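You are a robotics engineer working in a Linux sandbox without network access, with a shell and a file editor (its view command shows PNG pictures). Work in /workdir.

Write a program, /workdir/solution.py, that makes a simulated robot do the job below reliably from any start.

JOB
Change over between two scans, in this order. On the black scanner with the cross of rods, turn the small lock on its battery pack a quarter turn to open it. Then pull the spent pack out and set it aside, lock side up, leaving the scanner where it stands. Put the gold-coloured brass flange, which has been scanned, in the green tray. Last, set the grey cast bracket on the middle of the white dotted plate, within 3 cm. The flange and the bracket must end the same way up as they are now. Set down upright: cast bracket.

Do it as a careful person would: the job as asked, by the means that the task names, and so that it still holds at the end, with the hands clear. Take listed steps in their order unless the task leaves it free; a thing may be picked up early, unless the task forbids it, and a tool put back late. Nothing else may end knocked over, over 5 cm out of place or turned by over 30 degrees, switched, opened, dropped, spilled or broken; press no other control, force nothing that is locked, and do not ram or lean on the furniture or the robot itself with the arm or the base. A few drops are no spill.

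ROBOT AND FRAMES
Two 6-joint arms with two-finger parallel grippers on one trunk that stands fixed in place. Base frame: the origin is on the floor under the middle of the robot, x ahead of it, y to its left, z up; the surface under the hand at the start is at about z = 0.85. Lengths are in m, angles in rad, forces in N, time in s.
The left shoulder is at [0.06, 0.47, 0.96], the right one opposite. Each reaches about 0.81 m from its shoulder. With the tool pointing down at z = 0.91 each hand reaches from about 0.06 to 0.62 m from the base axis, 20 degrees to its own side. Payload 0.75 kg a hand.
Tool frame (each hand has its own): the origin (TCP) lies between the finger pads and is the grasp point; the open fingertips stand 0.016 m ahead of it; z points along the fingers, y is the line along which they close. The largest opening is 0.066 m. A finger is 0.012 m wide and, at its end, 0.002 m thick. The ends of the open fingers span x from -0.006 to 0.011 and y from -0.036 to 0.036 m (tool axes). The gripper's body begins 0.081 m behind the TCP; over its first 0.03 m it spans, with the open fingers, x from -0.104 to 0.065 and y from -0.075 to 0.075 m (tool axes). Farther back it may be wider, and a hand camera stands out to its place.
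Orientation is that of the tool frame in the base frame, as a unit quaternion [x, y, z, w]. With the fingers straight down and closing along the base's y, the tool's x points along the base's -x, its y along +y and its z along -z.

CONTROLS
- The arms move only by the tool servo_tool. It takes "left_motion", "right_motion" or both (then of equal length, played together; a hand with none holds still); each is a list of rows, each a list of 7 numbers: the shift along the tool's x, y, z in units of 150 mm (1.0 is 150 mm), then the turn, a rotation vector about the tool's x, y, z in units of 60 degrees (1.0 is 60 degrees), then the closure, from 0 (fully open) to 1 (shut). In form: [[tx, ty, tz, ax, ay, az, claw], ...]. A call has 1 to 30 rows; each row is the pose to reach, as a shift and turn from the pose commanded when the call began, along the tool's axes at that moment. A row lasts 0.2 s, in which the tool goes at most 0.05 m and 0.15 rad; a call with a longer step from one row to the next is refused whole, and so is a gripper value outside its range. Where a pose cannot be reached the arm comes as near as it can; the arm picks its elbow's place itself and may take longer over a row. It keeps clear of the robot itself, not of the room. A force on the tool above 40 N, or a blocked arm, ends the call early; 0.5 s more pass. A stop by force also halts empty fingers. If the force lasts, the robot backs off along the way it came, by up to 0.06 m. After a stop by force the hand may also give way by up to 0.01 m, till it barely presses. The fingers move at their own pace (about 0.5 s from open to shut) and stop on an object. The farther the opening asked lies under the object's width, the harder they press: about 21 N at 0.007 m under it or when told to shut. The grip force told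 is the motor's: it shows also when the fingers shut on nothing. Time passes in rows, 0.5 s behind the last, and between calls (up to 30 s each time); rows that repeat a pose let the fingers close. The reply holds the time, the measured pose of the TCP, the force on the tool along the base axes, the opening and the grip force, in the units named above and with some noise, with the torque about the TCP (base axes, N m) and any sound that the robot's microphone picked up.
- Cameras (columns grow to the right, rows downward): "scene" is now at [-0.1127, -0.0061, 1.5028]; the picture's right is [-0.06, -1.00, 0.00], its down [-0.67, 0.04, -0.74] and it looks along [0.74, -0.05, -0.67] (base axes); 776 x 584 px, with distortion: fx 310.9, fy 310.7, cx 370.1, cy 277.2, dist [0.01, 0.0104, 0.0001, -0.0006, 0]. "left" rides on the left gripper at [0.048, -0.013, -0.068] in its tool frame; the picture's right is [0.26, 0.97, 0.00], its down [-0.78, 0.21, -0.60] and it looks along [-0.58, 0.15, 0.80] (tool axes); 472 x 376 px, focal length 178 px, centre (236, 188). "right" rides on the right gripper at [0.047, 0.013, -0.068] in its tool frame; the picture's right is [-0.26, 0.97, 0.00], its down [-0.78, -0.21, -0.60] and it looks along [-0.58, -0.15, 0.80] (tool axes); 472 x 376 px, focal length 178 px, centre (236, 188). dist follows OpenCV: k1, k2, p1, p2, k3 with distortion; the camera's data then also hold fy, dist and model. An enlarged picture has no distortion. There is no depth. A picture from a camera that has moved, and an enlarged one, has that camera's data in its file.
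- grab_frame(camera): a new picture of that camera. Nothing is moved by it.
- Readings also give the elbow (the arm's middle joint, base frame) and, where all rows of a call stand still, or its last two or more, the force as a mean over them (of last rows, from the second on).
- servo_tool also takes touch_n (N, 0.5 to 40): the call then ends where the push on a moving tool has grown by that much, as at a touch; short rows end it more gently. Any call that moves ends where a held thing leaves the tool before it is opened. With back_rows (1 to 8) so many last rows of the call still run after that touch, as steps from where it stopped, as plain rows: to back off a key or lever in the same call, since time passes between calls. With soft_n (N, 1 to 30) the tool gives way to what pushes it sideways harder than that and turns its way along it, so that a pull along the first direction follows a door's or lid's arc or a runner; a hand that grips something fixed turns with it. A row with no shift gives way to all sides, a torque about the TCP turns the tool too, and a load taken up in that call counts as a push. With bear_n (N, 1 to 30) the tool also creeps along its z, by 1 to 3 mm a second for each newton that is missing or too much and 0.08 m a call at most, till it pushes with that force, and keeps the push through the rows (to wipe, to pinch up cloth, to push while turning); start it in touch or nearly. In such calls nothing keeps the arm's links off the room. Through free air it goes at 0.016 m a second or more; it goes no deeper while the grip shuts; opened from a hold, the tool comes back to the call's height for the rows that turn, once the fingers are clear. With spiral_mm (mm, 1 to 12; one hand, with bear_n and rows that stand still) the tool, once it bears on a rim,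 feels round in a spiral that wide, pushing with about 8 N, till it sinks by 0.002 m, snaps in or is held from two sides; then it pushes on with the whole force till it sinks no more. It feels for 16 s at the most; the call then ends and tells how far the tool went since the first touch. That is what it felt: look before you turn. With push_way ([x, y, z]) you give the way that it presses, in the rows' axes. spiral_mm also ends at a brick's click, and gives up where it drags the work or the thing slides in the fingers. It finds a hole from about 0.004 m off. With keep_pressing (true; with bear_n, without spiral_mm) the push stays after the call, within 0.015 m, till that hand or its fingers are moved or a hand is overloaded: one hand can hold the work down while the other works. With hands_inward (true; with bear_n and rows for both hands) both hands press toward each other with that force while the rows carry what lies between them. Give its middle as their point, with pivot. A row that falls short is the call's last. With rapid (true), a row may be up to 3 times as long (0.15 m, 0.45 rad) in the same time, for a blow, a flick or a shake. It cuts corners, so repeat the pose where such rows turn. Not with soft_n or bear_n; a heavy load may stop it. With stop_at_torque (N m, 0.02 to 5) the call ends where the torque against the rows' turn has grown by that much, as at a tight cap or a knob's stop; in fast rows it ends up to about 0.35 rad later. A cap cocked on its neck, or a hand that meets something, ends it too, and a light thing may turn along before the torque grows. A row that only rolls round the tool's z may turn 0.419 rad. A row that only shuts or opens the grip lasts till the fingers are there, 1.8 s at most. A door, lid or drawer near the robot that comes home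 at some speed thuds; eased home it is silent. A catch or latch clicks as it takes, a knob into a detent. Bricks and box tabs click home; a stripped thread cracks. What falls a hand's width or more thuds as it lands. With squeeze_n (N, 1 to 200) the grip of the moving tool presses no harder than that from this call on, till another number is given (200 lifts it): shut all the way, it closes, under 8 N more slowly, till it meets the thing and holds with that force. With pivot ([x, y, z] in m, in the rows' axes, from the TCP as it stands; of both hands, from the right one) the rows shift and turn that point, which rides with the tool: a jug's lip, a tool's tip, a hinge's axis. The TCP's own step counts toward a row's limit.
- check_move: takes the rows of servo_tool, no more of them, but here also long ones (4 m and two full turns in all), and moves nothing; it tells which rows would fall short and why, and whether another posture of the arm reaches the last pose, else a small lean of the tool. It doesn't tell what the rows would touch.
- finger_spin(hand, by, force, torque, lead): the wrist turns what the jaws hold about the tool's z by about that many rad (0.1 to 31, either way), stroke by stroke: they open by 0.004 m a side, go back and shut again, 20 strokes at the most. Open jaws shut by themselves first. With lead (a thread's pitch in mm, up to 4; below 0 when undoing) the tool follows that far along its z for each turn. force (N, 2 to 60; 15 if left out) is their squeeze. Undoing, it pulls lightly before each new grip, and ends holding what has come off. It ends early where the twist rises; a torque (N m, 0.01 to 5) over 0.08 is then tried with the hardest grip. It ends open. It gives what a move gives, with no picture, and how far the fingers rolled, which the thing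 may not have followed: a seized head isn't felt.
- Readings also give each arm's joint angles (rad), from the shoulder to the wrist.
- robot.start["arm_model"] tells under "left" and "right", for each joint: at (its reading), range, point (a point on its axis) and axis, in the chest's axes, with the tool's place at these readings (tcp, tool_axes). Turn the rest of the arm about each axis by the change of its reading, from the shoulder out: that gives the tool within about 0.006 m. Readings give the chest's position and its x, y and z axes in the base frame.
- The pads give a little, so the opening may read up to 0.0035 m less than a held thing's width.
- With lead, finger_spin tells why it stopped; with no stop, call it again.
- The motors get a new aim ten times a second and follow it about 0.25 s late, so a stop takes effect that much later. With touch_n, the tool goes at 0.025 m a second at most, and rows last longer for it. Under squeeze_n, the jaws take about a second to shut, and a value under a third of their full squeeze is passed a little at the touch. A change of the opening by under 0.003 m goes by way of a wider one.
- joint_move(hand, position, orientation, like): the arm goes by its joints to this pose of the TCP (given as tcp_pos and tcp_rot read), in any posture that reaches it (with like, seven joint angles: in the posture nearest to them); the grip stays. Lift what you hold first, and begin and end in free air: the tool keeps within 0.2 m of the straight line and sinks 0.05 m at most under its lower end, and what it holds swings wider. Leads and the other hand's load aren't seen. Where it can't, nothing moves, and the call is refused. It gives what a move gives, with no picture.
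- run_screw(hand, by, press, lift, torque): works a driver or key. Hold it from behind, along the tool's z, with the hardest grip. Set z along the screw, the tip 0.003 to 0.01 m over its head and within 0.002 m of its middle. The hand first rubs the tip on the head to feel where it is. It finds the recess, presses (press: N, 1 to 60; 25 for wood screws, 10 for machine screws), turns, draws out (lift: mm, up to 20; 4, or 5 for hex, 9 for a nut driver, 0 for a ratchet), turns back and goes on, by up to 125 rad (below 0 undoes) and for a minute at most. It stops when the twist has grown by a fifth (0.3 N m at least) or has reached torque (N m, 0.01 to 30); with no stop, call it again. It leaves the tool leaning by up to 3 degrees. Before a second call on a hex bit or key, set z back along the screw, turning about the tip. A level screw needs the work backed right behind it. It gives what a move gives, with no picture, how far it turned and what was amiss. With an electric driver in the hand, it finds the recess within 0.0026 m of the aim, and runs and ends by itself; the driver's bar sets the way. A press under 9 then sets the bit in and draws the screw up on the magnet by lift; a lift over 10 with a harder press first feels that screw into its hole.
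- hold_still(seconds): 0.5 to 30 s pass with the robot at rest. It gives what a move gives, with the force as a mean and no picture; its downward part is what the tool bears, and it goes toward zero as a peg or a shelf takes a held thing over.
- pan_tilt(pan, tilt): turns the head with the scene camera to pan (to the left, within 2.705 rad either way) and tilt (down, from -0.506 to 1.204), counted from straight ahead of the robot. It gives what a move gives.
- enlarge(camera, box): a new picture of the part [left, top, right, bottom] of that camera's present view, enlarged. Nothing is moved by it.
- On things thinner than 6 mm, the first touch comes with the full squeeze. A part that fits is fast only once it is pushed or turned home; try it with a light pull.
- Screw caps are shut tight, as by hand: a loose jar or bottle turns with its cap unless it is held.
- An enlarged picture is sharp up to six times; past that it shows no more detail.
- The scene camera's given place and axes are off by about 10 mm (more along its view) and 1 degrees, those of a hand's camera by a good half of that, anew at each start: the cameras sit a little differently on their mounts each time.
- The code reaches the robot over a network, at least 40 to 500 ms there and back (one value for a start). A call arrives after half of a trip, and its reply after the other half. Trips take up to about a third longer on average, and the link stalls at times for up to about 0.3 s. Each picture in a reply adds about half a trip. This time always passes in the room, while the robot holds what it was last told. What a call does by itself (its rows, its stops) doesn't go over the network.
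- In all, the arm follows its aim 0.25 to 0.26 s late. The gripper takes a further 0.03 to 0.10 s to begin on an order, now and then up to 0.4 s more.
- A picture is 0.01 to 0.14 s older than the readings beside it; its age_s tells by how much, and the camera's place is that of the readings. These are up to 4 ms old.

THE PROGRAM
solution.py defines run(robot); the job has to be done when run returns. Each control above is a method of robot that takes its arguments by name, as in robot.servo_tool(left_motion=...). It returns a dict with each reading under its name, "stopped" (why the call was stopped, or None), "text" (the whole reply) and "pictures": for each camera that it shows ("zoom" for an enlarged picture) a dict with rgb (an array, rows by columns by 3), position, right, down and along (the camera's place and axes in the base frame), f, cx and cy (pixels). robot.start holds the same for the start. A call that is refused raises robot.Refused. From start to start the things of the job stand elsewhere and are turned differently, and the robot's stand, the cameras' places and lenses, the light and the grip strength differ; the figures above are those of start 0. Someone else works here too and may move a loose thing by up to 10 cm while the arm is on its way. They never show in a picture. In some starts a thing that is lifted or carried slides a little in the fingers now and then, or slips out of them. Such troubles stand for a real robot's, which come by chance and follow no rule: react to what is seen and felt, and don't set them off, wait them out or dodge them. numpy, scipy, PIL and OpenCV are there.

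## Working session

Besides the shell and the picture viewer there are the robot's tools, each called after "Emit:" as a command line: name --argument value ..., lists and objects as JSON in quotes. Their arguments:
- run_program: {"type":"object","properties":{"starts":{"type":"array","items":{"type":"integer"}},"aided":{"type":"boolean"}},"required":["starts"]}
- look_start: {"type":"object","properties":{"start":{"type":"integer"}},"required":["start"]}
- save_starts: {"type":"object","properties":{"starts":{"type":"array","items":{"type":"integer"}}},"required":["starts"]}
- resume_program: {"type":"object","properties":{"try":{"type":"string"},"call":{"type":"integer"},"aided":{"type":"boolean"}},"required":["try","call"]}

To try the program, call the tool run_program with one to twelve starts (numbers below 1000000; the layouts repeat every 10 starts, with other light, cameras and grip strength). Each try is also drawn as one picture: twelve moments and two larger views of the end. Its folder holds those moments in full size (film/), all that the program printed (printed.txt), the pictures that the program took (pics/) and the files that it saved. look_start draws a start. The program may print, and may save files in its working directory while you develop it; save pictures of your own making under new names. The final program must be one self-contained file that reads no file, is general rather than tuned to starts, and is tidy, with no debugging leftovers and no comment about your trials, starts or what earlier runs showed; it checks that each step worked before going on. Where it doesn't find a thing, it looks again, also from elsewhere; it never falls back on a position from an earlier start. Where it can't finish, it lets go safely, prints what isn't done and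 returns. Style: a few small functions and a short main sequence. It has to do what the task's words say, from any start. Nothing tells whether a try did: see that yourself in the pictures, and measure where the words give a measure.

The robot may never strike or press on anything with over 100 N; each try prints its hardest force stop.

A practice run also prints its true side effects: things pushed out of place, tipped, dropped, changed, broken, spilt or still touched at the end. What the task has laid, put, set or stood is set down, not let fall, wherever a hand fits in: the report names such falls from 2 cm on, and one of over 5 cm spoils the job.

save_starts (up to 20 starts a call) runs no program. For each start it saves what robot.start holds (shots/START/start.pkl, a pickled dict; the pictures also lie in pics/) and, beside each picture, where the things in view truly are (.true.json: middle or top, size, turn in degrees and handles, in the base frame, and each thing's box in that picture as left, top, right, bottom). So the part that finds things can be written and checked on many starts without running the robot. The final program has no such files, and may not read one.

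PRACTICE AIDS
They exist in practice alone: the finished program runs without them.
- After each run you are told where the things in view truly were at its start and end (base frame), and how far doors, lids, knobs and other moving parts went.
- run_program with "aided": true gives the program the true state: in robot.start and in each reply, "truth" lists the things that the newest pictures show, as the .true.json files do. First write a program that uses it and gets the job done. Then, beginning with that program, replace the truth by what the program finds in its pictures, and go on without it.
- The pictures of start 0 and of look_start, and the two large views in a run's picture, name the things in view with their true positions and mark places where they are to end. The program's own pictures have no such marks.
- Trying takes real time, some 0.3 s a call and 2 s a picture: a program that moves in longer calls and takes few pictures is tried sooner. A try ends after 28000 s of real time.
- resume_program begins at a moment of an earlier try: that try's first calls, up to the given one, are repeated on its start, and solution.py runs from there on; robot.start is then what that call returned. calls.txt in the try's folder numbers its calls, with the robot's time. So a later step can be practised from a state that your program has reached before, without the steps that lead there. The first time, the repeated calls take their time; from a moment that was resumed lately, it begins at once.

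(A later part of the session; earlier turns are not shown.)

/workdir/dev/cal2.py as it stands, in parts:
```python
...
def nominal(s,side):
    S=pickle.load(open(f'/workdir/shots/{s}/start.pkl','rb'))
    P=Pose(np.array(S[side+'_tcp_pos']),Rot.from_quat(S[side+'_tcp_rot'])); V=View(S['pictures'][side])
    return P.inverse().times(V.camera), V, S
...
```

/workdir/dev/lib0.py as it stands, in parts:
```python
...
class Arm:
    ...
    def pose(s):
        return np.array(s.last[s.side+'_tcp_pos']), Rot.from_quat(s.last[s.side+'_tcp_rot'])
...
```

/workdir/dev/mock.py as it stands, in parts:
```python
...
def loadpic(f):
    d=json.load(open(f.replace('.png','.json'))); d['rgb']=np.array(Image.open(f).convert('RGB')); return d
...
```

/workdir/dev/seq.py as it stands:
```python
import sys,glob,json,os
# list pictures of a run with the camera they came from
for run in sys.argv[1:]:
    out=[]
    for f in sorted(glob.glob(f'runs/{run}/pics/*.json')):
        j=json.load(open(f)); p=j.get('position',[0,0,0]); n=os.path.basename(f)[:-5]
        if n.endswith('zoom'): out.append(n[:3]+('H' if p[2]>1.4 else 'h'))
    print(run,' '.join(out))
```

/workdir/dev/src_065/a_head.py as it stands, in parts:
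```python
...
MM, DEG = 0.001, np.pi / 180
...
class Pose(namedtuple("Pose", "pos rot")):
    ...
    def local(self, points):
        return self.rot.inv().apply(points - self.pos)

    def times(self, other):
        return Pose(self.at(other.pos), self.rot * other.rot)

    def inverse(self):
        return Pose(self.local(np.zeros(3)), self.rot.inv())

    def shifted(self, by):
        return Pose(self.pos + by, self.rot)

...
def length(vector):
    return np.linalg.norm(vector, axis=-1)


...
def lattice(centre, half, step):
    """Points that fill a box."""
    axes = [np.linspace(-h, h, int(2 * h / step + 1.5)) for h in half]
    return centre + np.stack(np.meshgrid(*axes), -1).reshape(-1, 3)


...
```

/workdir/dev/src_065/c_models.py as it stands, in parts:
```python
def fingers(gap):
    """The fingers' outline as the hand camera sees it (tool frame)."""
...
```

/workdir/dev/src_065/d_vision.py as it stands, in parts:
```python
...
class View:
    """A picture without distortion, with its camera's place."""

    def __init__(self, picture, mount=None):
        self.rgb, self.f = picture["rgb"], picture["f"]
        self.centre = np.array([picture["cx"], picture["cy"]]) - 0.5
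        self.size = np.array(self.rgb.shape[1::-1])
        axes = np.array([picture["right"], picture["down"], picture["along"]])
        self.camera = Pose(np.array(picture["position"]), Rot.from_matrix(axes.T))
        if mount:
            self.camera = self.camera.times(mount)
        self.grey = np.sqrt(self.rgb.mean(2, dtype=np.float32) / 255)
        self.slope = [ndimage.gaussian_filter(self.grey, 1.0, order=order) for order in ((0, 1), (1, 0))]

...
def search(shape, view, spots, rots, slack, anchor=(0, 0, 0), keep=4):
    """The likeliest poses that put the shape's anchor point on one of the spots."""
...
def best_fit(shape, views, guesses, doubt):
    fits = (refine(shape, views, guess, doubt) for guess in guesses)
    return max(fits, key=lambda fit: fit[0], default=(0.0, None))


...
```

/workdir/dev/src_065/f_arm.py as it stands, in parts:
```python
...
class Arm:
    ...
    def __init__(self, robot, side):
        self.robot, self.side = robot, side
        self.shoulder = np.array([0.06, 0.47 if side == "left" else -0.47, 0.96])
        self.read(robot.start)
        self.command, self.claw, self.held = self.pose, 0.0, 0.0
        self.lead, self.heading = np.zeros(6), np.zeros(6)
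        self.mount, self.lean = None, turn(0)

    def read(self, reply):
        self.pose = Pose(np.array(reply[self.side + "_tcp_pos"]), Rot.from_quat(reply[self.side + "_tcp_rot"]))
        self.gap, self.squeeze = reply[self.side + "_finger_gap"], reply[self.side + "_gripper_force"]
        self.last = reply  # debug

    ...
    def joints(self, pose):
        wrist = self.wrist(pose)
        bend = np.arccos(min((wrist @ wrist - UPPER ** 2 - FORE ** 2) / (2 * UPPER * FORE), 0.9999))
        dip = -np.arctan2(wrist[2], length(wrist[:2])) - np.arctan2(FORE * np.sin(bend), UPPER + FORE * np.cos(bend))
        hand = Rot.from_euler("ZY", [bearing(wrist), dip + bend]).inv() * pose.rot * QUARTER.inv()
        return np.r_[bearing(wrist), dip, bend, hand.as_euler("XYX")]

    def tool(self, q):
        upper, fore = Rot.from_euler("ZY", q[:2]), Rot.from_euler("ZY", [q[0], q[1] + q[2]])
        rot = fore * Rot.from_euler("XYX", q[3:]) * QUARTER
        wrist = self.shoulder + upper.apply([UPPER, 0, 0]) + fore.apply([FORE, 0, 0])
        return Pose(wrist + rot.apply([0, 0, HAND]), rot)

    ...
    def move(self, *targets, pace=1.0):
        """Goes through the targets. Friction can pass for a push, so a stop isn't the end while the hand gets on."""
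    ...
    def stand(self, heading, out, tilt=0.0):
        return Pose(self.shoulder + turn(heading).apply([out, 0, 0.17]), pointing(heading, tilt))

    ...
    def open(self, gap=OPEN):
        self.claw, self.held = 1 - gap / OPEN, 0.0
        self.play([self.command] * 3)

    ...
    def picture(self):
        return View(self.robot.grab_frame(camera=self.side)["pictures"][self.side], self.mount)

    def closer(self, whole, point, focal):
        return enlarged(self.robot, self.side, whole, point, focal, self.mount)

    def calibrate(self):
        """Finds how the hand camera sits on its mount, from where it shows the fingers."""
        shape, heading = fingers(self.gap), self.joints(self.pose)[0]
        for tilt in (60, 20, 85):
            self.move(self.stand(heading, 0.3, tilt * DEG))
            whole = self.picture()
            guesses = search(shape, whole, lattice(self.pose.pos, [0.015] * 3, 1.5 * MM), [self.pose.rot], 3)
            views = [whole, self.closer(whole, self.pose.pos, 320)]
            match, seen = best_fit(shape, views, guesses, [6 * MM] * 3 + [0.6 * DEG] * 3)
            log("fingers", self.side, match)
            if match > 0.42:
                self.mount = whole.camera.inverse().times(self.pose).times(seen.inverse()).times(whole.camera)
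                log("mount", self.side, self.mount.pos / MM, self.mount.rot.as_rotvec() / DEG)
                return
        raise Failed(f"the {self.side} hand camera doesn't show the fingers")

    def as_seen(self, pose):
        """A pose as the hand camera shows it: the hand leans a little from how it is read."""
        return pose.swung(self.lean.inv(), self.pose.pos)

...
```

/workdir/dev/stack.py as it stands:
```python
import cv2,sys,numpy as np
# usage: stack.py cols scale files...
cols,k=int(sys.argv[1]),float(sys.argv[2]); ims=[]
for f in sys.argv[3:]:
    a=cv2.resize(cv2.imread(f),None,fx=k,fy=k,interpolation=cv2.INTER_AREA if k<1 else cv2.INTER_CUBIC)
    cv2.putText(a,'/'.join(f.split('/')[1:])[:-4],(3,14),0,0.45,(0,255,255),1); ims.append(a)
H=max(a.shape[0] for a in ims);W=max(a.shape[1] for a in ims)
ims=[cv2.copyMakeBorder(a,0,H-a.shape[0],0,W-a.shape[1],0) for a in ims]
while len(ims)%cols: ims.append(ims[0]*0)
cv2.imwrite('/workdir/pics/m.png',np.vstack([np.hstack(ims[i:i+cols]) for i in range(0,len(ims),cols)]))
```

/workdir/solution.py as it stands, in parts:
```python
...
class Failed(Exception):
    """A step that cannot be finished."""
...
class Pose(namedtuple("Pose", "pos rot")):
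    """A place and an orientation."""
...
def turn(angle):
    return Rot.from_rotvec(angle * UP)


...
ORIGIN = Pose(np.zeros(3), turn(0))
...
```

```bash
cd /workdir && cat > dev/cal4.py <<'E'
import sys,os,time; sys.path.insert(0,'/workdir/dev')
from cal2 import *
from multiprocessing import Pool
NOM={s:nominal(0,s)[0] for s in ('left','right')}
sh=fingers(0.066); D=[6*MM]*3+[0.6*DEG]*3
def job(a):
    d,side=a
    fs=sorted(f for f in glob.glob(d+f'/pics/0*_{side}.png') if not os.path.basename(f).startswith('000'))
    for f in fs[:1]:
        n=int(os.path.basename(f)[:3]); zf=d+f'/pics/{n+1:03d}_zoom.png'
        if not os.path.exists(zf) or n>22: return None
        w=View(loadpic(f)); z=View(loadpic(zf)); tool=w.camera.times(NOM[side].inverse()); out=[]
        def rec(r): out.append((r[0],tool.local(r[1].pos)*1000)); return r
        rec(best_fit(sh,[w,z],search(sh,w,lattice(tool.pos,[0.015]*3,1.5*MM),[tool.rot],3),D))
        g=search(sh,w,lattice(tool.pos,[0.03]*3,1.5*MM),[tool.rot],3)
        m,p=rec(best_fit(sh,[w,z],g,D))
        sight=(tool.pos-w.camera.pos)
        rec(best_fit(sh,[w,z],[q.shifted(sight*k) for q in g for k in (-0.08,-0.04,0,0.04,0.08)],D))
        rec(best_fit(sh,[w,z],search(sh,w,lattice(tool.pos,[0.03]*3,1.0*MM),[tool.rot],2),D))
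        g2=search(sh,w,lattice(p.pos,[0.012]*3,0.6*MM),[p.rot],1)
        rec(best_fit(sh,[w,z],g+g2,D))
        return d,side,out
ds=sorted(d for d in glob.glob('/workdir/runs/0[4-6]*_start*') if os.path.exists(d+'/pics'))
seen={}
for d in ds: seen[d.split('start')[1]]=d
with Pool(2) as P: R=[r for r in P.map(job,[(d,s) for d in seen.values() for s in ('left','right')]) if r]
print(len(R)); bad=np.zeros(5,int)
for d,s,o in R:
    best=max(o,key=lambda r:r[0]); miss=[length(r[1]-best[1])>1 for r in o]; bad+=miss
    if any(miss) or best[0]<0.64: print(d[14:],s,*['%.2f %s'%(r[0],r[1].round(1)) for r in o])
print(bad)
E
OMP_NUM_THREADS=1 timeout 570 python3 dev/cal4.py
```

```text
174
047_start209 left 0.63 [-11.7   6.    5.6] 0.63 [-11.7   6.    5.6] 0.63 [-11.7   6.    5.6] 0.63 [-11.7   6.    5.6] 0.63 [-11.7   6.    5.6]
049_start320 left 0.73 [-2.2 11.8  0.6] 0.60 [-0.8  9.  -4. ] 0.73 [-2.2 11.8  0.6] 0.73 [-2.2 11.8  0.6] 0.73 [-2.2 11.7  0.8]
066_start445 left 0.54 [10.1 -9.2 -1.1] 0.80 [ 12.9 -13.1 -11.1] 0.80 [ 12.9 -13.1 -11.1] 0.80 [ 12.9 -13.1 -11.1] 0.80 [ 12.9 -13.1 -11.1]
[1 1 0 0 0]
```

```bash
cd /workdir && python3 - <<'E'
p='src/f_arm.py'; s=open(p).read()
a=s.index('        shape, heading = fingers(self.gap)'); b=s.index('    def as_seen')
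s=s[:a]+'''        shape, heading, best = fingers(self.gap), self.joints(self.pose)[0], 0.0
        for tilt in (60, 20, 85):
            self.move(self.stand(heading, 0.3, tilt * DEG))
            whole = self.picture()
            guesses = search(shape, whole, lattice(self.pose.pos, [0.03] * 3, MM), [self.pose.rot], 2)
            views = [whole, self.closer(whole, self.pose.pos, 320)]
            match, seen = best_fit(shape, views, guesses, [6 * MM] * 3 + [0.6 * DEG] * 3)
            log("fingers", self.side, match)
            if match > best:
                camera = self.pose.times(seen.inverse()).times(whole.camera)
                best, self.mount = match, self.mount.times(whole.camera.inverse()).times(camera)
                log("mount", self.side, self.mount.pos / MM, self.mount.rot.as_rotvec() / DEG)
            if best > 0.58:
                break
        if best < 0.42:
            raise Failed(f"the {self.side} hand camera doesn't show the fingers")

'''+s[b:]
s=s.replace("self.mount, self.lean = None, turn(0)","self.mount, self.lean = ORIGIN, turn(0)")
open(p,'w').write(s)
p='src/d_vision.py'; s=open(p).read()
old='''        self.camera = Pose(np.array(picture["position"]), Rot.from_matrix(axes.T))
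        if mount:
            self.camera = self.camera.times(mount)
'''
assert old in s
s=s.replace(old,'''        self.camera = Pose(np.array(picture["position"]), Rot.from_matrix(axes.T)).times(mount)
''').replace("def __init__(self, picture, mount=None):","def __init__(self, picture, mount=ORIGIN):")
open(p,'w').write(s)
E
grep -n "ORIGIN\|View(" src/*.py | cut -c1-150; python3 dev/final.py && cp solution.py dev/final_067.py && rm -rf dev/src_067 && cp -r src dev/src_067
```

```text
src/a_head.py:94:ORIGIN = Pose(np.zeros(3), turn(0))
src/d_vision.py:7:    def __init__(self, picture, mount=ORIGIN):
src/d_vision.py:123:    return View(reply["pictures"]["zoom"], mount)
src/e_things.py:66:    def __init__(self, robot, camera, distance, mount=ORIGIN):
src/e_things.py:72:        self.whole = View(self.robot.grab_frame(camera=self.camera)["pictures"][self.camera])
src/f_arm.py:29:        self.mount, self.lean = ORIGIN, turn(0)
src/f_arm.py:170:        return View(self.robot.grab_frame(camera=self.side)["pictures"][self.side], self.mount)
src/h_steps.py:54:        return [(pose, thing.boxes) for thing, pose in self.places.items() if thing is not without] + [(ORIGIN, fixed)]
1136 lines; longest 120 ; over 120: 0
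```

Emit:
run_program --starts '[445,460,461,462,463,464,465,466,467,468,469,477]'

```text
start 445: the program ran to its end; ended at 351 s after 177 calls; force stops 0; side effects: none; picture: runs/068_start445/film.png
truly, at the start (base frame, m): scanner battery lock middle [0.617, 0.201, 0.992], turned to 0.0 degrees (shut 0.0, open 90.0); laser scanner middle [0.656, 0.209, 0.939], turned 102.0 degrees; brass flange middle [0.54, -0.19, 0.886], turned 0.0 degrees; pass tray top [0.375, 0.005, 0.854], turned -107.0 degrees; cast bracket middle [0.333, -0.206, 0.882], turned 116.0 degrees; calibration plate middle [0.54, -0.19, 0.858], turned 0.0 degrees; upright monitor middle [0.54, 0.561, 1.185], turned 0.0 degrees; parts tray middle [0.375, 0.005, 0.872], turned -107.0 degrees
truly, at the end (base frame, m): scanner battery lock middle [0.51, 0.153, 0.885], turned to 90.0 degrees (shut 0.0, open 90.0); laser scanner middle [0.655, 0.207, 0.939], turned 104.0 degrees; brass flange middle [0.377, -0.011, 0.874], turned 37.0 degrees; pass tray top [0.376, 0.006, 0.854], turned -107.0 degrees; cast bracket middle [0.548, -0.184, 0.898], turned 27.0 degrees; calibration plate middle [0.54, -0.19, 0.858], turned 0.0 degrees
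truly, parts that move: scanner battery lock turns from 0 (shut) to 90 (open) degrees: 0 at the start, 0 to 90 on the way, 90 at the end; scan button slides from 0 (shut) to 3 (open) mm: -0 at the start, -0 to -0 on the way, -0 at the end; clear button slides from 0 (shut) to 3 (open) mm: -0 at the start, -0 to -0 on the way, -0 at the end
The change-over is done.

start 460: the program ran to its end; ended at 439 s after 189 calls; force stops 0; side effects: none; picture: runs/068_start460/film.png
truly, at the start (base frame, m): scanner battery lock middle [0.692, 0.276, 0.992], turned to 0.0 degrees (shut 0.0, open 90.0); laser scanner middle [0.652, 0.279, 0.939], turned -94.0 degrees; brass flange middle [0.54, -0.09, 0.886], turned 0.0 degrees; pass tray top [0.395, 0.114, 0.854], turned 167.0 degrees; cast bracket middle [0.376, -0.219, 0.882], turned 174.0 degrees; calibration plate middle [0.54, -0.09, 0.858], turned 0.0 degrees; parts tray middle [0.395, 0.114, 0.872], turned 167.0 degrees; battery pack middle [0.703, 0.275, 0.971], turned -94.0 degrees
truly, at the end (base frame, m): scanner battery lock middle [0.507, 0.298, 0.885], turned to 90.0 degrees (shut 0.0, open 90.0); laser scanner middle [0.653, 0.277, 0.939], turned -92.0 degrees; brass flange middle [0.432, 0.095, 0.874], turned 75.0 degrees; pass tray top [0.395, 0.114, 0.854], turned 167.0 degrees; cast bracket middle [0.557, -0.083, 0.898], turned 39.0 degrees; calibration plate middle [0.54, -0.09, 0.858], turned 0.0 degrees; parts tray middle [0.395, 0.114, 0.872], turned 167.0 degrees
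truly, parts that move: scanner battery lock turns from 0 (shut) to 90 (open) degrees: 0 at the start, 0 to 90 on the way, 90 at the end; scan button slides from 0 (shut) to 3 (open) mm: -0 at the start, -0 to -0 on the way, -0 at the end; clear button slides from 0 (shut) to 3 (open) mm: -0 at the start, -0 to -0 on the way, -0 at the end; print button slides from 0 (shut) to 3 (open) mm: -0 at the start, -0 to -0 on the way, -0 at the end; mode dial turns from -55 (shut) to 55 (open) degrees: -55 at the start, -55 to -55 on the way, -55 at the end; light button slides from 0 (shut) to 3 (open) mm: -0 at the start, -0 to -0 on the way, -0 at the end; cell top drawer slides from 0 (shut) to 400 (open) mm: 0 at the start, 0 to 0 on the way, 0 at the end
The change-over is done.

start 461: the program ran to its end; ended at 312 s after 180 calls; force stops 0; side effects: none; picture: runs/068_start461/film.png
truly, at the start (base frame, m): scanner battery lock middle [0.604, 0.372, 0.992], turned to 0.0 degrees (shut 0.0, open 90.0); laser scanner middle [0.6, 0.332, 0.939], turned -6.0 degrees; brass flange middle [0.54, -0.09, 0.886], turned 0.0 degrees; pass tray top [0.383, 0.128, 0.854], turned 9.0 degrees; cast bracket middle [0.33, -0.141, 0.882], turned -63.0 degrees; calibration plate middle [0.54, -0.09, 0.858], turned 0.0 degrees; upright monitor middle [0.54, 0.661, 1.185], turned 0.0 degrees; parts tray middle [0.383, 0.128, 0.872], turned 9.0 degrees
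truly, at the end (base frame, m): scanner battery lock middle [0.486, 0.373, 0.885], turned to 90.0 degrees (shut 0.0, open 90.0); laser scanner middle [0.601, 0.333, 0.939], turned -5.0 degrees; brass flange middle [0.354, 0.112, 0.874], turned 18.0 degrees; pass tray top [0.383, 0.128, 0.854], turned 9.0 degrees; cast bracket middle [0.541, -0.087, 0.898], turned 38.0 degrees; calibration plate middle [0.54, -0.09, 0.858], turned 0.0 degrees; parts tray middle [0.383, 0.128, 0.872], turned 9.0 degrees; battery pack middle [0.489, 0.383, 0.865], turned -15.0 degrees
truly, parts that move: scanner battery lock turns from 0 (shut) to 90 (open) degrees: 0 at the start, 0 to 90 on the way, 90 at the end; mode dial turns from -55 (shut) to 55 (open) degrees: -55 at the start, -55 to -55 on the way, -55 at the end; scan button slides from 0 (shut) to 3 (open) mm: -0 at the start, -0 to -0 on the way, -0 at the end; clear button slides from 0 (shut) to 3 (open) mm: -0 at the start, -0 to -0 on the way, -0 at the end; print button slides from 0 (shut) to 3 (open) mm: -0 at the start, -0 to -0 on the way, -0 at the end; light button slides from 0 (shut) to 3 (open) mm: -0 at the start, -0 to -0 on the way, -0 at the end; cell top drawer slides from 0 (shut) to 400 (open) mm: 0 at the start, 0 to 0 on the way, 0 at the end
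The change-over is done.

start 462: the program ran to its end; ended at 330 s after 219 calls; force stops 0; side effects: none; picture: runs/068_start462/film.png
truly, at the start (base frame, m): scanner battery lock middle [0.614, 0.343, 0.992], turned to 0.0 degrees (shut 0.0, open 90.0); laser scanner middle [0.653, 0.334, 0.939], turned 78.0 degrees; brass flange middle [0.54, -0.19, 0.886], turned 0.0 degrees; pass tray top [0.418, 0.056, 0.854], turned 5.0 degrees; cast bracket middle [0.365, -0.224, 0.882], turned 61.0 degrees; calibration plate middle [0.54, -0.19, 0.858], turned 0.0 degrees; parts tray middle [0.418, 0.056, 0.872], turned 5.0 degrees; upright monitor middle [0.54, 0.561, 1.185], turned 0.0 degrees
truly, at the end (base frame, m): scanner battery lock middle [0.503, 0.288, 0.885], turned to 90.0 degrees (shut 0.0, open 90.0); laser scanner middle [0.652, 0.342, 0.939], turned 89.0 degrees; brass flange middle [0.382, 0.056, 0.874], turned 15.0 degrees; pass tray top [0.418, 0.056, 0.854], turned 5.0 degrees; cast bracket middle [0.543, -0.19, 0.898], turned 32.0 degrees; calibration plate middle [0.54, -0.19, 0.858], turned 0.0 degrees; upright monitor middle [0.54, 0.561, 1.185], turned 0.0 degrees; battery pack middle [0.493, 0.293, 0.865], turned 66.0 degrees
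truly, parts that move: scanner battery lock turns from 0 (shut) to 90 (open) degrees: 0 at the start, 0 to 90 on the way, 90 at the end; scan button slides from 0 (shut) to 3 (open) mm: -0 at the start, -0 to -0 on the way, -0 at the end; clear button slides from 0 (shut) to 3 (open) mm: -0 at the start, -0 to -0 on the way, -0 at the end; cell top drawer slides from 0 (shut) to 400 (open) mm: 0 at the start, 0 to 0 on the way, 0 at the end
The change-over is done.

start 463: the simulator could not run this start; take another

start 464: the simulator could not run this start; take another

start 465: the program ran to its end; ended at 362 s after 208 calls; force stops 0; side effects: none; picture: runs/068_start465/film.png
truly, at the start (base frame, m): scanner battery lock middle [0.617, 0.201, 0.992], turned to 0.0 degrees (shut 0.0, open 90.0); laser scanner middle [0.656, 0.209, 0.939], turned 102.0 degrees; brass flange middle [0.54, -0.19, 0.886], turned 0.0 degrees; pass tray top [0.375, 0.005, 0.854], turned -107.0 degrees; cast bracket middle [0.333, -0.206, 0.882], turned 116.0 degrees; calibration plate middle [0.54, -0.19, 0.858], turned 0.0 degrees; upright monitor middle [0.54, 0.561, 1.185], turned 0.0 degrees; parts tray middle [0.375, 0.005, 0.872], turned -107.0 degrees
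truly, at the end (base frame, m): scanner battery lock middle [0.507, 0.173, 0.885], turned to 90.0 degrees (shut 0.0, open 90.0); laser scanner middle [0.654, 0.209, 0.939], turned 101.0 degrees; brass flange middle [0.375, 0.004, 0.874], turned 41.0 degrees; pass tray top [0.376, 0.007, 0.854], turned -107.0 degrees; cast bracket middle [0.545, -0.184, 0.898], turned 28.0 degrees; calibration plate middle [0.54, -0.19, 0.858], turned 0.0 degrees
truly, parts that move: scanner battery lock turns from 0 (shut) to 90 (open) degrees: 0 at the start, 0 to 90 on the way, 90 at the end; scan button slides from 0 (shut) to 3 (open) mm: -0 at the start, -0 to -0 on the way, -0 at the end; clear button slides from 0 (shut) to 3 (open) mm: -0 at the start, -0 to -0 on the way, -0 at the end
The change-over is done.

start 466: the program ran to its end; ended at 365 s after 213 calls; force stops 0; side effects: none; picture: runs/068_start466/film.png
truly, at the start (base frame, m): scanner battery lock middle [0.669, 0.354, 0.992], turned to 0.0 degrees (shut 0.0, open 90.0); laser scanner middle [0.709, 0.354, 0.939], turned 90.0 degrees; brass flange middle [0.59, -0.14, 0.886], turned 0.0 degrees; pass tray top [0.622, 0.075, 0.854], turned 143.0 degrees; cast bracket middle [0.448, -0.246, 0.882], turned 148.0 degrees; calibration plate middle [0.59, -0.14, 0.858], turned 0.0 degrees; upright monitor middle [0.589, 0.615, 1.185], turned -5.0 degrees
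truly, at the end (base frame, m): scanner battery lock middle [0.584, 0.263, 0.885], turned to 90.0 degrees (shut 0.0, open 90.0); laser scanner middle [0.707, 0.353, 0.939], turned 91.0 degrees; brass flange middle [0.597, 0.094, 0.874], turned 8.0 degrees; pass tray top [0.622, 0.075, 0.854], turned 143.0 degrees; cast bracket middle [0.6, -0.138, 0.898], turned 36.0 degrees; calibration plate middle [0.59, -0.14, 0.858], turned 0.0 degrees
truly, parts that move: scanner battery lock turns from 0 (shut) to 90 (open) degrees: 0 at the start, 0 to 90 on the way, 90 at the end; scan button slides from 0 (shut) to 3 (open) mm: -0 at the start, -0 to -0 on the way, -0 at the end; clear button slides from 0 (shut) to 3 (open) mm: -0 at the start, -0 to -0 on the way, -0 at the end; cell top drawer slides from 0 (shut) to 400 (open) mm: 0 at the start, 0 to 0 on the way, 0 at the end
The change-over is done.

start 467: the program ran to its end; ended at 298 s after 174 calls; force stops 0; side effects: none; picture: runs/068_start467/film.png
truly, at the start (base frame, m): scanner battery lock middle [0.712, 0.226, 0.992], turned to 0.0 degrees (shut 0.0, open 90.0); laser scanner middle [0.752, 0.229, 0.939], turned 95.0 degrees; brass flange middle [0.54, -0.29, 0.886], turned 0.0 degrees; pass tray top [0.525, -0.045, 0.854], turned -34.0 degrees; cast bracket middle [0.339, -0.253, 0.882], turned 84.0 degrees; calibration plate middle [0.54, -0.29, 0.858], turned 0.0 degrees; upright monitor middle [0.54, 0.461, 1.185], turned 0.0 degrees; parts tray middle [0.525, -0.045, 0.872], turned -34.0 degrees
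truly, at the end (base frame, m): scanner battery lock middle [0.618, 0.12, 0.885], turned to 88.4 degrees (shut 0.0, open 90.0); laser scanner middle [0.75, 0.225, 0.939], turned 99.0 degrees; brass flange middle [0.515, -0.052, 0.874], turned 42.0 degrees; pass tray top [0.525, -0.045, 0.854], turned -34.0 degrees; cast bracket middle [0.546, -0.284, 0.898], turned 19.0 degrees; calibration plate middle [0.54, -0.29, 0.858], turned 0.0 degrees; upright monitor middle [0.54, 0.461, 1.185], turned 0.0 degrees
truly, parts that move: scanner battery lock turns from 0 (shut) to 90 (open) degrees: 0 at the start, 0 to 88.4 on the way, 88.4 at the end
The change-over is done.

start 468: the program ran to its end; ended at 302 s after 182 calls; force stops 0; side effects: none; picture: runs/068_start468/film.png
truly, at the start (base frame, m): scanner battery lock middle [0.576, 0.33, 0.992], turned to 0.0 degrees (shut 0.0, open 90.0); laser scanner middle [0.603, 0.3, 0.939], turned 43.0 degrees; brass flange middle [0.54, -0.19, 0.886], turned 0.0 degrees; pass tray top [0.564, 0.017, 0.854], turned -116.0 degrees; cast bracket middle [0.33, -0.32, 0.882], turned 12.0 degrees; calibration plate middle [0.54, -0.19, 0.858], turned 0.0 degrees; upright monitor middle [0.54, 0.561, 1.185], turned 0.0 degrees; parts tray middle [0.564, 0.017, 0.872], turned -116.0 degrees
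truly, at the end (base frame, m): scanner battery lock middle [0.464, 0.289, 0.885], turned to 87.3 degrees (shut 0.0, open 90.0); laser scanner middle [0.603, 0.306, 0.939], turned 49.0 degrees; brass flange middle [0.538, -0.027, 0.874], turned -15.0 degrees; pass tray top [0.564, 0.017, 0.854], turned -116.0 degrees; cast bracket middle [0.532, -0.186, 0.898], turned 36.0 degrees; calibration plate middle [0.54, -0.19, 0.858], turned 0.0 degrees; battery pack middle [0.454, 0.294, 0.865], turned 67.0 degrees
truly, parts that move: scanner battery lock turns from 0 (shut) to 90 (open) degrees: 0 at the start, 0 to 87.3 on the way, 87.3 at the end; scan button slides from 0 (shut) to 3 (open) mm: -0 at the start, -0 to -0 on the way, -0 at the end; clear button slides from 0 (shut) to 3 (open) mm: -0 at the start, -0 to -0 on the way, -0 at the end; cell top drawer slides from 0 (shut) to 400 (open) mm: 0 at the start, 0 to 0 on the way, 0 at the end
The change-over is done.

start 469: the program ran to its end; ended at 358 s after 215 calls; force stops 0; side effects: none; picture: runs/068_start469/film.png
truly, at the start (base frame, m): scanner battery lock middle [0.622, 0.292, 0.992], turned to 0.0 degrees (shut 0.0, open 90.0); laser scanner middle [0.661, 0.284, 0.939], turned 79.0 degrees; brass flange middle [0.54, -0.09, 0.886], turned 0.0 degrees; pass tray top [0.414, 0.144, 0.854], turned 41.0 degrees; cast bracket middle [0.425, -0.195, 0.882], turned -2.0 degrees; calibration plate middle [0.54, -0.09, 0.858], turned 0.0 degrees; upright monitor middle [0.54, 0.661, 1.185], turned 0.0 degrees; parts tray middle [0.414, 0.144, 0.872], turned 41.0 degrees
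truly, at the end (base frame, m): scanner battery lock middle [0.503, 0.322, 0.885], turned to 90.0 degrees (shut 0.0, open 90.0); laser scanner middle [0.659, 0.285, 0.939], turned 79.0 degrees; brass flange middle [0.38, 0.113, 0.874], turned 66.0 degrees; pass tray top [0.414, 0.144, 0.854], turned 40.0 degrees; cast bracket middle [0.54, -0.091, 0.898], turned 40.0 degrees; calibration plate middle [0.54, -0.09, 0.858], turned 0.0 degrees; parts tray middle [0.414, 0.144, 0.872], turned 40.0 degrees; battery pack middle [0.493, 0.318, 0.865], turned 111.0 degrees
truly, parts that move: scanner battery lock turns from 0 (shut) to 90 (open) degrees: 0 at the start, 0 to 90 on the way, 90 at the end; print button slides from 0 (shut) to 3 (open) mm: -0 at the start, -0 to -0 on the way, -0 at the end; mode dial turns from -55 (shut) to 55 (open) degrees: -55 at the start, -55 to -55 on the way, -55 at the end; light button slides from 0 (shut) to 3 (open) mm: -0 at the start, -0 to -0 on the way, -0 at the end; scan button slides from 0 (shut) to 3 (open) mm: -0 at the start, -0 to -0 on the way, -0 at the end; clear button slides from 0 (shut) to 3 (open) mm: -0 at the start, -0 to -0 on the way, -0 at the end; cell top drawer slides from 0 (shut) to 400 (open) mm: 0 at the start, 0 to 0 on the way, 0 at the end
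The change-over is done.

start 477: the program ran to its end; ended at 308 s after 171 calls; force stops 0; side effects: none; picture: runs/068_start477/film.png
truly, at the start (base frame, m): scanner battery lock middle [0.712, 0.226, 0.992], turned to 0.0 degrees (shut 0.0, open 90.0); laser scanner middle [0.752, 0.229, 0.939], turned 95.0 degrees; brass flange middle [0.54, -0.29, 0.886], turned 0.0 degrees; pass tray top [0.525, -0.045, 0.854], turned -34.0 degrees; cast bracket middle [0.339, -0.253, 0.882], turned 84.0 degrees; calibration plate middle [0.54, -0.29, 0.858], turned 0.0 degrees; upright monitor middle [0.54, 0.461, 1.185], turned 0.0 degrees; parts tray middle [0.525, -0.045, 0.872], turned -34.0 degrees
truly, at the end (base frame, m): scanner battery lock middle [0.621, 0.141, 0.885], turned to 90.0 degrees (shut 0.0, open 90.0); laser scanner middle [0.75, 0.227, 0.939], turned 94.0 degrees; brass flange middle [0.513, -0.037, 0.874], turned 43.0 degrees; pass tray top [0.525, -0.045, 0.854], turned -34.0 degrees; cast bracket middle [0.544, -0.286, 0.898], turned 20.0 degrees; calibration plate middle [0.54, -0.29, 0.858], turned 0.0 degrees; upright monitor middle [0.54, 0.461, 1.185], turned 0.0 degrees
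truly, parts that move: scanner battery lock turns from 0 (shut) to 90 (open) degrees: 0 at the start, 0 to 90 on the way, 90 at the end
The change-over is done.
```

Emit:
run_program --starts '[473,474,483,484]'

```text
start 473: the program ran to its end; ended at 390 s after 192 calls; force stops 0; side effects: none; picture: runs/069_start473/film.png
truly, at the start (base frame, m): scanner battery lock middle [0.586, 0.345, 0.992], turned to 0.0 degrees (shut 0.0, open 90.0); laser scanner middle [0.616, 0.32, 0.939], turned 49.0 degrees; brass flange middle [0.54, -0.09, 0.886], turned 0.0 degrees; pass tray top [0.503, 0.097, 0.854], turned -177.0 degrees; cast bracket middle [0.374, -0.142, 0.882], turned -66.0 degrees; calibration plate middle [0.54, -0.09, 0.858], turned 0.0 degrees; upright monitor middle [0.54, 0.661, 1.185], turned 0.0 degrees; scan button middle [0.622, -0.6, 0.904], slid to -0.0 (shut 0.0, open 0.003); clear button middle [0.622, -0.645, 0.904], slid to -0.0 (shut 0.0, open 0.003)
truly, at the end (base frame, m): scanner battery lock middle [0.467, 0.351, 0.885], turned to 89.0 degrees (shut 0.0, open 90.0); laser scanner middle [0.616, 0.325, 0.939], turned 54.0 degrees; brass flange middle [0.472, 0.076, 0.874], turned -7.0 degrees; cast bracket middle [0.55, -0.091, 0.898], turned 38.0 degrees; calibration plate middle [0.54, -0.09, 0.858], turned 0.0 degrees; battery pack middle [0.456, 0.354, 0.865], turned 75.0 degrees
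truly, parts that move: scanner battery lock turns from 0 (shut) to 90 (open) degrees: 0 at the start, 0 to 89 on the way, 89 at the end; scan button slides from 0 (shut) to 3 (open) mm: -0 at the start, -0 to -0 on the way, -0 at the end; clear button slides from 0 (shut) to 3 (open) mm: -0 at the start, -0 to -0 on the way, -0 at the end; mode dial turns from -55 (shut) to 55 (open) degrees: -55 at the start, -55 to -55 on the way, -55 at the end; print button slides from 0 (shut) to 3 (open) mm: -0 at the start, -0 to -0 on the way, -0 at the end; light button slides from 0 (shut) to 3 (open) mm: -0 at the start, -0 to -0 on the way, -0 at the end; cell top drawer slides from 0 (shut) to 400 (open) mm: 0 at the start, 0 to 0 on the way, 0 at the end
The change-over is done.

start 474: the program ran to its end; ended at 373 s after 181 calls; force stops 0; side effects: none; picture: runs/069_start474/film.png
truly, at the start (base frame, m): scanner battery lock middle [0.589, 0.229, 0.992], turned to 0.0 degrees (shut 0.0, open 90.0); laser scanner middle [0.611, 0.196, 0.939], turned 33.0 degrees; brass flange middle [0.54, -0.19, 0.886], turned 0.0 degrees; pass tray top [0.366, -0.058, 0.854], turned -97.0 degrees; cast bracket middle [0.356, -0.239, 0.882], turned -91.0 degrees; calibration plate middle [0.54, -0.19, 0.858], turned 0.0 degrees; parts tray middle [0.366, -0.058, 0.872], turned -97.0 degrees; upright monitor middle [0.54, 0.561, 1.185], turned 0.0 degrees
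truly, at the end (base frame, m): scanner battery lock middle [0.487, 0.173, 0.885], turned to 90.0 degrees (shut 0.0, open 90.0); laser scanner middle [0.611, 0.197, 0.939], turned 35.0 degrees; brass flange middle [0.379, -0.06, 0.874], turned 35.0 degrees; pass tray top [0.366, -0.058, 0.854], turned -97.0 degrees; cast bracket middle [0.541, -0.186, 0.898], turned 27.0 degrees; calibration plate middle [0.54, -0.19, 0.858], turned 0.0 degrees; upright monitor middle [0.54, 0.561, 1.185], turned 0.0 degrees
truly, parts that move: scanner battery lock turns from 0 (shut) to 90 (open) degrees: 0 at the start, 0 to 90 on the way, 90 at the end; scan button slides from 0 (shut) to 3 (open) mm: -0 at the start, -0 to -0 on the way, -0 at the end; clear button slides from 0 (shut) to 3 (open) mm: -0 at the start, -0 to -0 on the way, -0 at the end; cell top drawer slides from 0 (shut) to 400 (open) mm: 0 at the start, 0 to 0 on the way, 0 at the end
The change-over is done.

start 483: the program ran to its end; ended at 396 s after 204 calls; force stops 0; side effects: none; picture: runs/069_start483/film.png
truly, at the start (base frame, m): scanner battery lock middle [0.586, 0.345, 0.992], turned to 0.0 degrees (shut 0.0, open 90.0); laser scanner middle [0.616, 0.32, 0.939], turned 49.0 degrees; brass flange middle [0.54, -0.09, 0.886], turned 0.0 degrees; pass tray top [0.503, 0.097, 0.854], turned -177.0 degrees; cast bracket middle [0.374, -0.142, 0.882], turned -66.0 degrees; calibration plate middle [0.54, -0.09, 0.858], turned 0.0 degrees; upright monitor middle [0.54, 0.661, 1.185], turned 0.0 degrees; parts tray middle [0.503, 0.097, 0.872], turned -177.0 degrees
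truly, at the end (base frame, m): scanner battery lock middle [0.484, 0.273, 0.885], turned to 89.9 degrees (shut 0.0, open 90.0); laser scanner middle [0.616, 0.324, 0.939], turned 54.0 degrees; brass flange middle [0.462, 0.076, 0.874], turned -6.0 degrees; pass tray top [0.503, 0.097, 0.854], turned -177.0 degrees; cast bracket middle [0.531, -0.089, 0.898], turned 39.0 degrees; calibration plate middle [0.54, -0.09, 0.858], turned 0.0 degrees; battery pack middle [0.473, 0.274, 0.865], turned 84.0 degrees
truly, parts that move: scanner battery lock turns from 0 (shut) to 90 (open) degrees: 0 at the start, 0 to 90 on the way, 89.9 at the end; scan button slides from 0 (shut) to 3 (open) mm: -0 at the start, -0 to -0 on the way, -0 at the end; clear button slides from 0 (shut) to 3 (open) mm: -0 at the start, -0 to -0 on the way, -0 at the end; print button slides from 0 (shut) to 3 (open) mm: -0 at the start, -0 to -0 on the way, -0 at the end; mode dial turns from -55 (shut) to 55 (open) degrees: -55 at the start, -55 to -55 on the way, -55 at the end; light button slides from 0 (shut) to 3 (open) mm: -0 at the start, -0 to -0 on the way, -0 at the end; cell top drawer slides from 0 (shut) to 400 (open) mm: 0 at the start, 0 to 0 on the way, 0 at the end
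The change-over is done.

start 484: the program ran to its end; ended at 303 s after 175 calls; force stops 0; side effects: none; picture: runs/069_start484/film.png
truly, at the start (base frame, m): scanner battery lock middle [0.589, 0.229, 0.992], turned to 0.0 degrees (shut 0.0, open 90.0); laser scanner middle [0.611, 0.196, 0.939], turned 33.0 degrees; brass flange middle [0.54, -0.19, 0.886], turned 0.0 degrees; pass tray top [0.366, -0.058, 0.854], turned -97.0 degrees; cast bracket middle [0.356, -0.239, 0.882], turned -91.0 degrees; calibration plate middle [0.54, -0.19, 0.858], turned 0.0 degrees; parts tray middle [0.366, -0.058, 0.872], turned -97.0 degrees; upright monitor middle [0.54, 0.561, 1.185], turned 0.0 degrees
truly, at the end (base frame, m): scanner battery lock middle [0.487, 0.172, 0.885], turned to 89.0 degrees (shut 0.0, open 90.0); laser scanner middle [0.614, 0.198, 0.939], turned 39.0 degrees; brass flange middle [0.382, -0.05, 0.874], turned 35.0 degrees; pass tray top [0.366, -0.058, 0.854], turned -97.0 degrees; cast bracket middle [0.543, -0.184, 0.898], turned 27.0 degrees; calibration plate middle [0.54, -0.19, 0.858], turned 0.0 degrees; upright monitor middle [0.54, 0.561, 1.185], turned 0.0 degrees
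truly, parts that move: scanner battery lock turns from 0 (shut) to 90 (open) degrees: 0 at the start, 0 to 89.6 on the way, 89 at the end; scan button slides from 0 (shut) to 3 (open) mm: -0 at the start, -0 to -0 on the way, -0 at the end; clear button slides from 0 (shut) to 3 (open) mm: -0 at the start, -0 to -0 on the way, -0 at the end; cell top drawer slides from 0 (shut) to 400 (open) mm: 0 at the start, 0 to 0 on the way, 0 at the end
The change-over is done.
```

```bash
cd /workdir; for d in runs/068_start* runs/069_start*; do echo -n "${d#runs/} "; [ -f $d/calls.txt ] && awk '{printf "%s", substr($4,1,1)}' $d/calls.txt; echo; done; for s in 460 462 465 469; do python3 dev/seq.py 068_start$s; done
```

```text
068_start445 sssssgessgessphgeeessegessgegessssssssssssssssssgegesssphgeeeeephgeeeeephgeeephgeeeessseegesssgessssssssssssssgeseesegessgessssssseesssssssgesseeeeesegessgesssssseessssssgesssee
068_start460 sssgessssgessphgeeesssegesssgegessssssssssssssssssgegesssphgeeephgeeeeephgeeephgeeeeeesssegessgesssssssssssssssgeseeseegessgesssssseessssssgesseeessegesssgesssssssseeeeesseessssssgessseeeee
068_start461 sssgessssgessphgeeessegessgegesssssssssssssgegesssphgeeephgeeephgeeephgeeeesssegesssgesssssssssssssgeseeesegessgessssssseeeeessssssgesseeeeeeesseeeeegessgessssssseeeeessssssgesssee
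068_start462 sssgessssgessphgeeessegessgegessssssssssssssgegeeeeeessegesssgegesssssssssssssssgegesssphgeeeeephgeeeeephgeeephgeeeeeessegesssgesssssssssssssgeseesegessgessssssseeeeesssssssgesseeeeeeeeeseegessgesssssseeeeessssssgesssee
068_start465 sssssgesssgessphgeeessegesssgegesssssssssssssssssgegesssphgeeeeephgeeeeephgeeephgeeeessseegessssgesssssssssssssssgeseeesegesssgessssssssseeeeeeesegessgessssssseessssssgesseeeeeeeesegessgesssssseessssssgesssee
068_start466 sssgessssgessphgeeessegessgegesssssssssssssssgegesssphgeeephgeeeeephgeeephgeeeessegessgessssssssssssssgeseesegessgessssssseeeeessesssssssgeseesegessgessssssesssssssgesseeeeesssegessgesssssssseeeeessesssssssgesssee
068_start467 sssgesssgessphgeeesseeeegessgegessssssssssssssssssgegesssphgeeephgeeeeephgeeephgeeeessseegessgessssssssssssssssgeseesegesssgessssssesssssssgeseeeeesegessgesssssseessssssgesee
068_start468 sssgessgessphgeeessegessgegessssssssssssssgegesssphgeeephgeeeeephgeeephgeeeessegesssgesssssssssssssgeseeseegessgesssssseeessessssssssgesseeeeeeesegessgesssssseeeeesseeeeessssssgessee
068_start469 sssgesssgessphgeeessegessgegessssssssssssssssgegesssphgeeephgeeeeephgeeephgeeeeeessegesssgesssssssssssssgeseeseegessgessssssessssssgesseeeseegessgesssssseeeessssssssgessseeeeeeessegessgessssssseeeeesseesssssssgessee
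068_start477 sssgesssgessphgeeesseegesssgegesssssssssssssssgegesssphgeeephgeeeeephgeeephgeeeesseegesssgessssssssssssssgeseesegesssgesssssssessssssgesseeeeeeesegessgesssssseessssssgesee
069_start473 sssgessgessphgeeessegessgegesssssssssssssssgegesssphgeeephgeeeeephgeeephgeeeessegesssgesssssssssssssgeseesegessgesssssssseesegessgessssssesssssssgesseeeeeeesssegessgesssssssseeeeessssssgesssee
069_start474 sssgesgesgesssgesssphgeeessegessgegesssssssssssssgegesssphgeeephgeeeeephgeeephgeeeesssegesssgessssssssssssssgeseesegesssgessssssseeeesssssssgeseeeeeeesegessgessssssseeessssssgesssee
069_start483 sssgessssgessphgeeessegessgegesssssssssssssgegesssphgeeephgeeeeephgeeephgeeeessegessgessssssssssssssssgeseesegessgesssssssseeesssssssgesseeeeesssegesssgessssssssseessseeeeegesssgessssssseeeessssssgessseee
069_start484 sssgesssgessphgeeessegessgegessssssssssssssssgegesssphgeeephgeeeeephgeeephgeeeesssegesssgesssssssssssssssgeseessegessgessssssssssesssssssgeseeesegessgessssssseeesssssssgesssee
068_start460 007h 016h 024H 025H 026H 032H 035h 041h 043h 070h 072h 081H 082H 083H 087H 088H 089H 091H 092H 096H 097H 098H 102H 103H 104H 106H 107H 108H 113H 115h 120h 140h 143H 144H 146H 147H 149h 154h 162H 163H 172h 175H 176H 177H 181H 183h 188h 198H 199H 200H 202H 203H 206H 207H 216h 221H 222H 223H 224H 225H
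068_start462 006h 015h 022H 023H 024H 028H 030h 035h 037h 057h 059h 060H 061H 062H 063H 064H 068H 070h 076h 078h 098h 100h 109H 110H 111H 112H 113H 117H 118H 119H 120H 121H 126H 127H 128H 132H 133H 134H 136H 137H 138H 142H 144h 149h 166h 169H 170H 172H 174h 178h 187H 188H 189H 191H 192H 201h 205H 206H 207H 208H 209H 210H 211H 212H 213H 215H 216H 218h 223h 230H 231H 232H 233H 234H 243h 248H 249H
068_start465 010h 017h 024H 025H 026H 030H 032h 038h 040h 065h 067h 077H 078H 079H 080H 081H 085H 086H 087H 089H 090H 094H 095H 096H 100H 101H 102H 104H 110H 111H 113h 120h 139h 141H 142H 143H 146H 148h 154h 165H 166H 167H 168H 169H 170H 171H 173H 175h 180h 189H 190H 198h 202H 203H 204H 205H 206H 207H 208H 209H 211H 213h 218h 225H 226H 235h 240H 241H
068_start469 006h 013h 020H 021H 022H 026H 029h 033h 035h 058h 060h 070H 071H 072H 076H 077H 078H 080H 081H 085H 086H 087H 091H 092H 093H 095H 096H 097H 101H 103h 109h 127h 129H 130H 133H 134H 136h 140h 148H 157h 161H 162H 163H 165H 166H 168h 173h 181H 182H 183H 184H 195h 200H 201H 202H 203H 204H 205H 206H 209H 211h 216h 224H 225H 226H 227H 228H 232H 233H 242h 246H 247H
```

```bash
cd /workdir && for s in 473 474 483; do python3 dev/seq.py 069_start$s; done; A=runs/068_start465/pics; B=runs/068_start469/pics; C=runs/068_start462/pics;  python3 dev/stack.py 5 0.55 $A/148_zoom.png $A/154_zoom.png $A/175_zoom.png $A/180_zoom.png $A/198_zoom.png $B/140_zoom.png $B/157_zoom.png $B/168_zoom.png $B/173_zoom.png $B/195_zoom.png $C/037_zoom.png $C/059_zoom.png $C/078_zoom.png $C/100_zoom.png $C/166_zoom.png; cp pics/m.png pics/m1.png
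```

```text
069_start473 006h 012h 019H 020H 021H 026H 028h 033h 035h 057h 060h 070H 071H 072H 077H 078H 079H 081H 082H 086H 087H 088H 092H 093H 094H 096H 100H 102h 108h 126h 128H 129H 132H 134h 138h 149H 150H 152H 154h 159h 167H 177h 180H 181H 182H 183H 185H 186H 187H 192H 194h 198h 208H 209H 210H 212H 213H 221h 226H 227H
069_start474 006h 010h 014h 020h 030H 031H 032H 037H 039h 044h 046h 065h 067h 077H 078H 079H 084H 085H 086H 088H 089H 093H 094H 095H 099H 100H 101H 103H 108H 110h 116h 134h 136H 137H 140H 142h 148h 157H 158H 159H 160H 170h 172H 173H 174H 175H 177H 178H 179H 181H 183h 188h 197H 198H 199H 207h 212H 213H
069_start483 006h 015h 022H 023H 024H 029H 031h 035h 038h 057h 059h 069H 070H 071H 076H 077H 078H 080H 081H 085H 086H 087H 091H 092H 093H 095H 099H 101h 106h 127h 129H 130H 133H 135h 139h 149H 150H 151H 161h 165H 166H 167H 168H 169H 174H 176h 182h 193H 194H 199H 200H 201H 202H 203H 205h 210h 219H 220H 221H 222H 231h 236H 237H 238H
```

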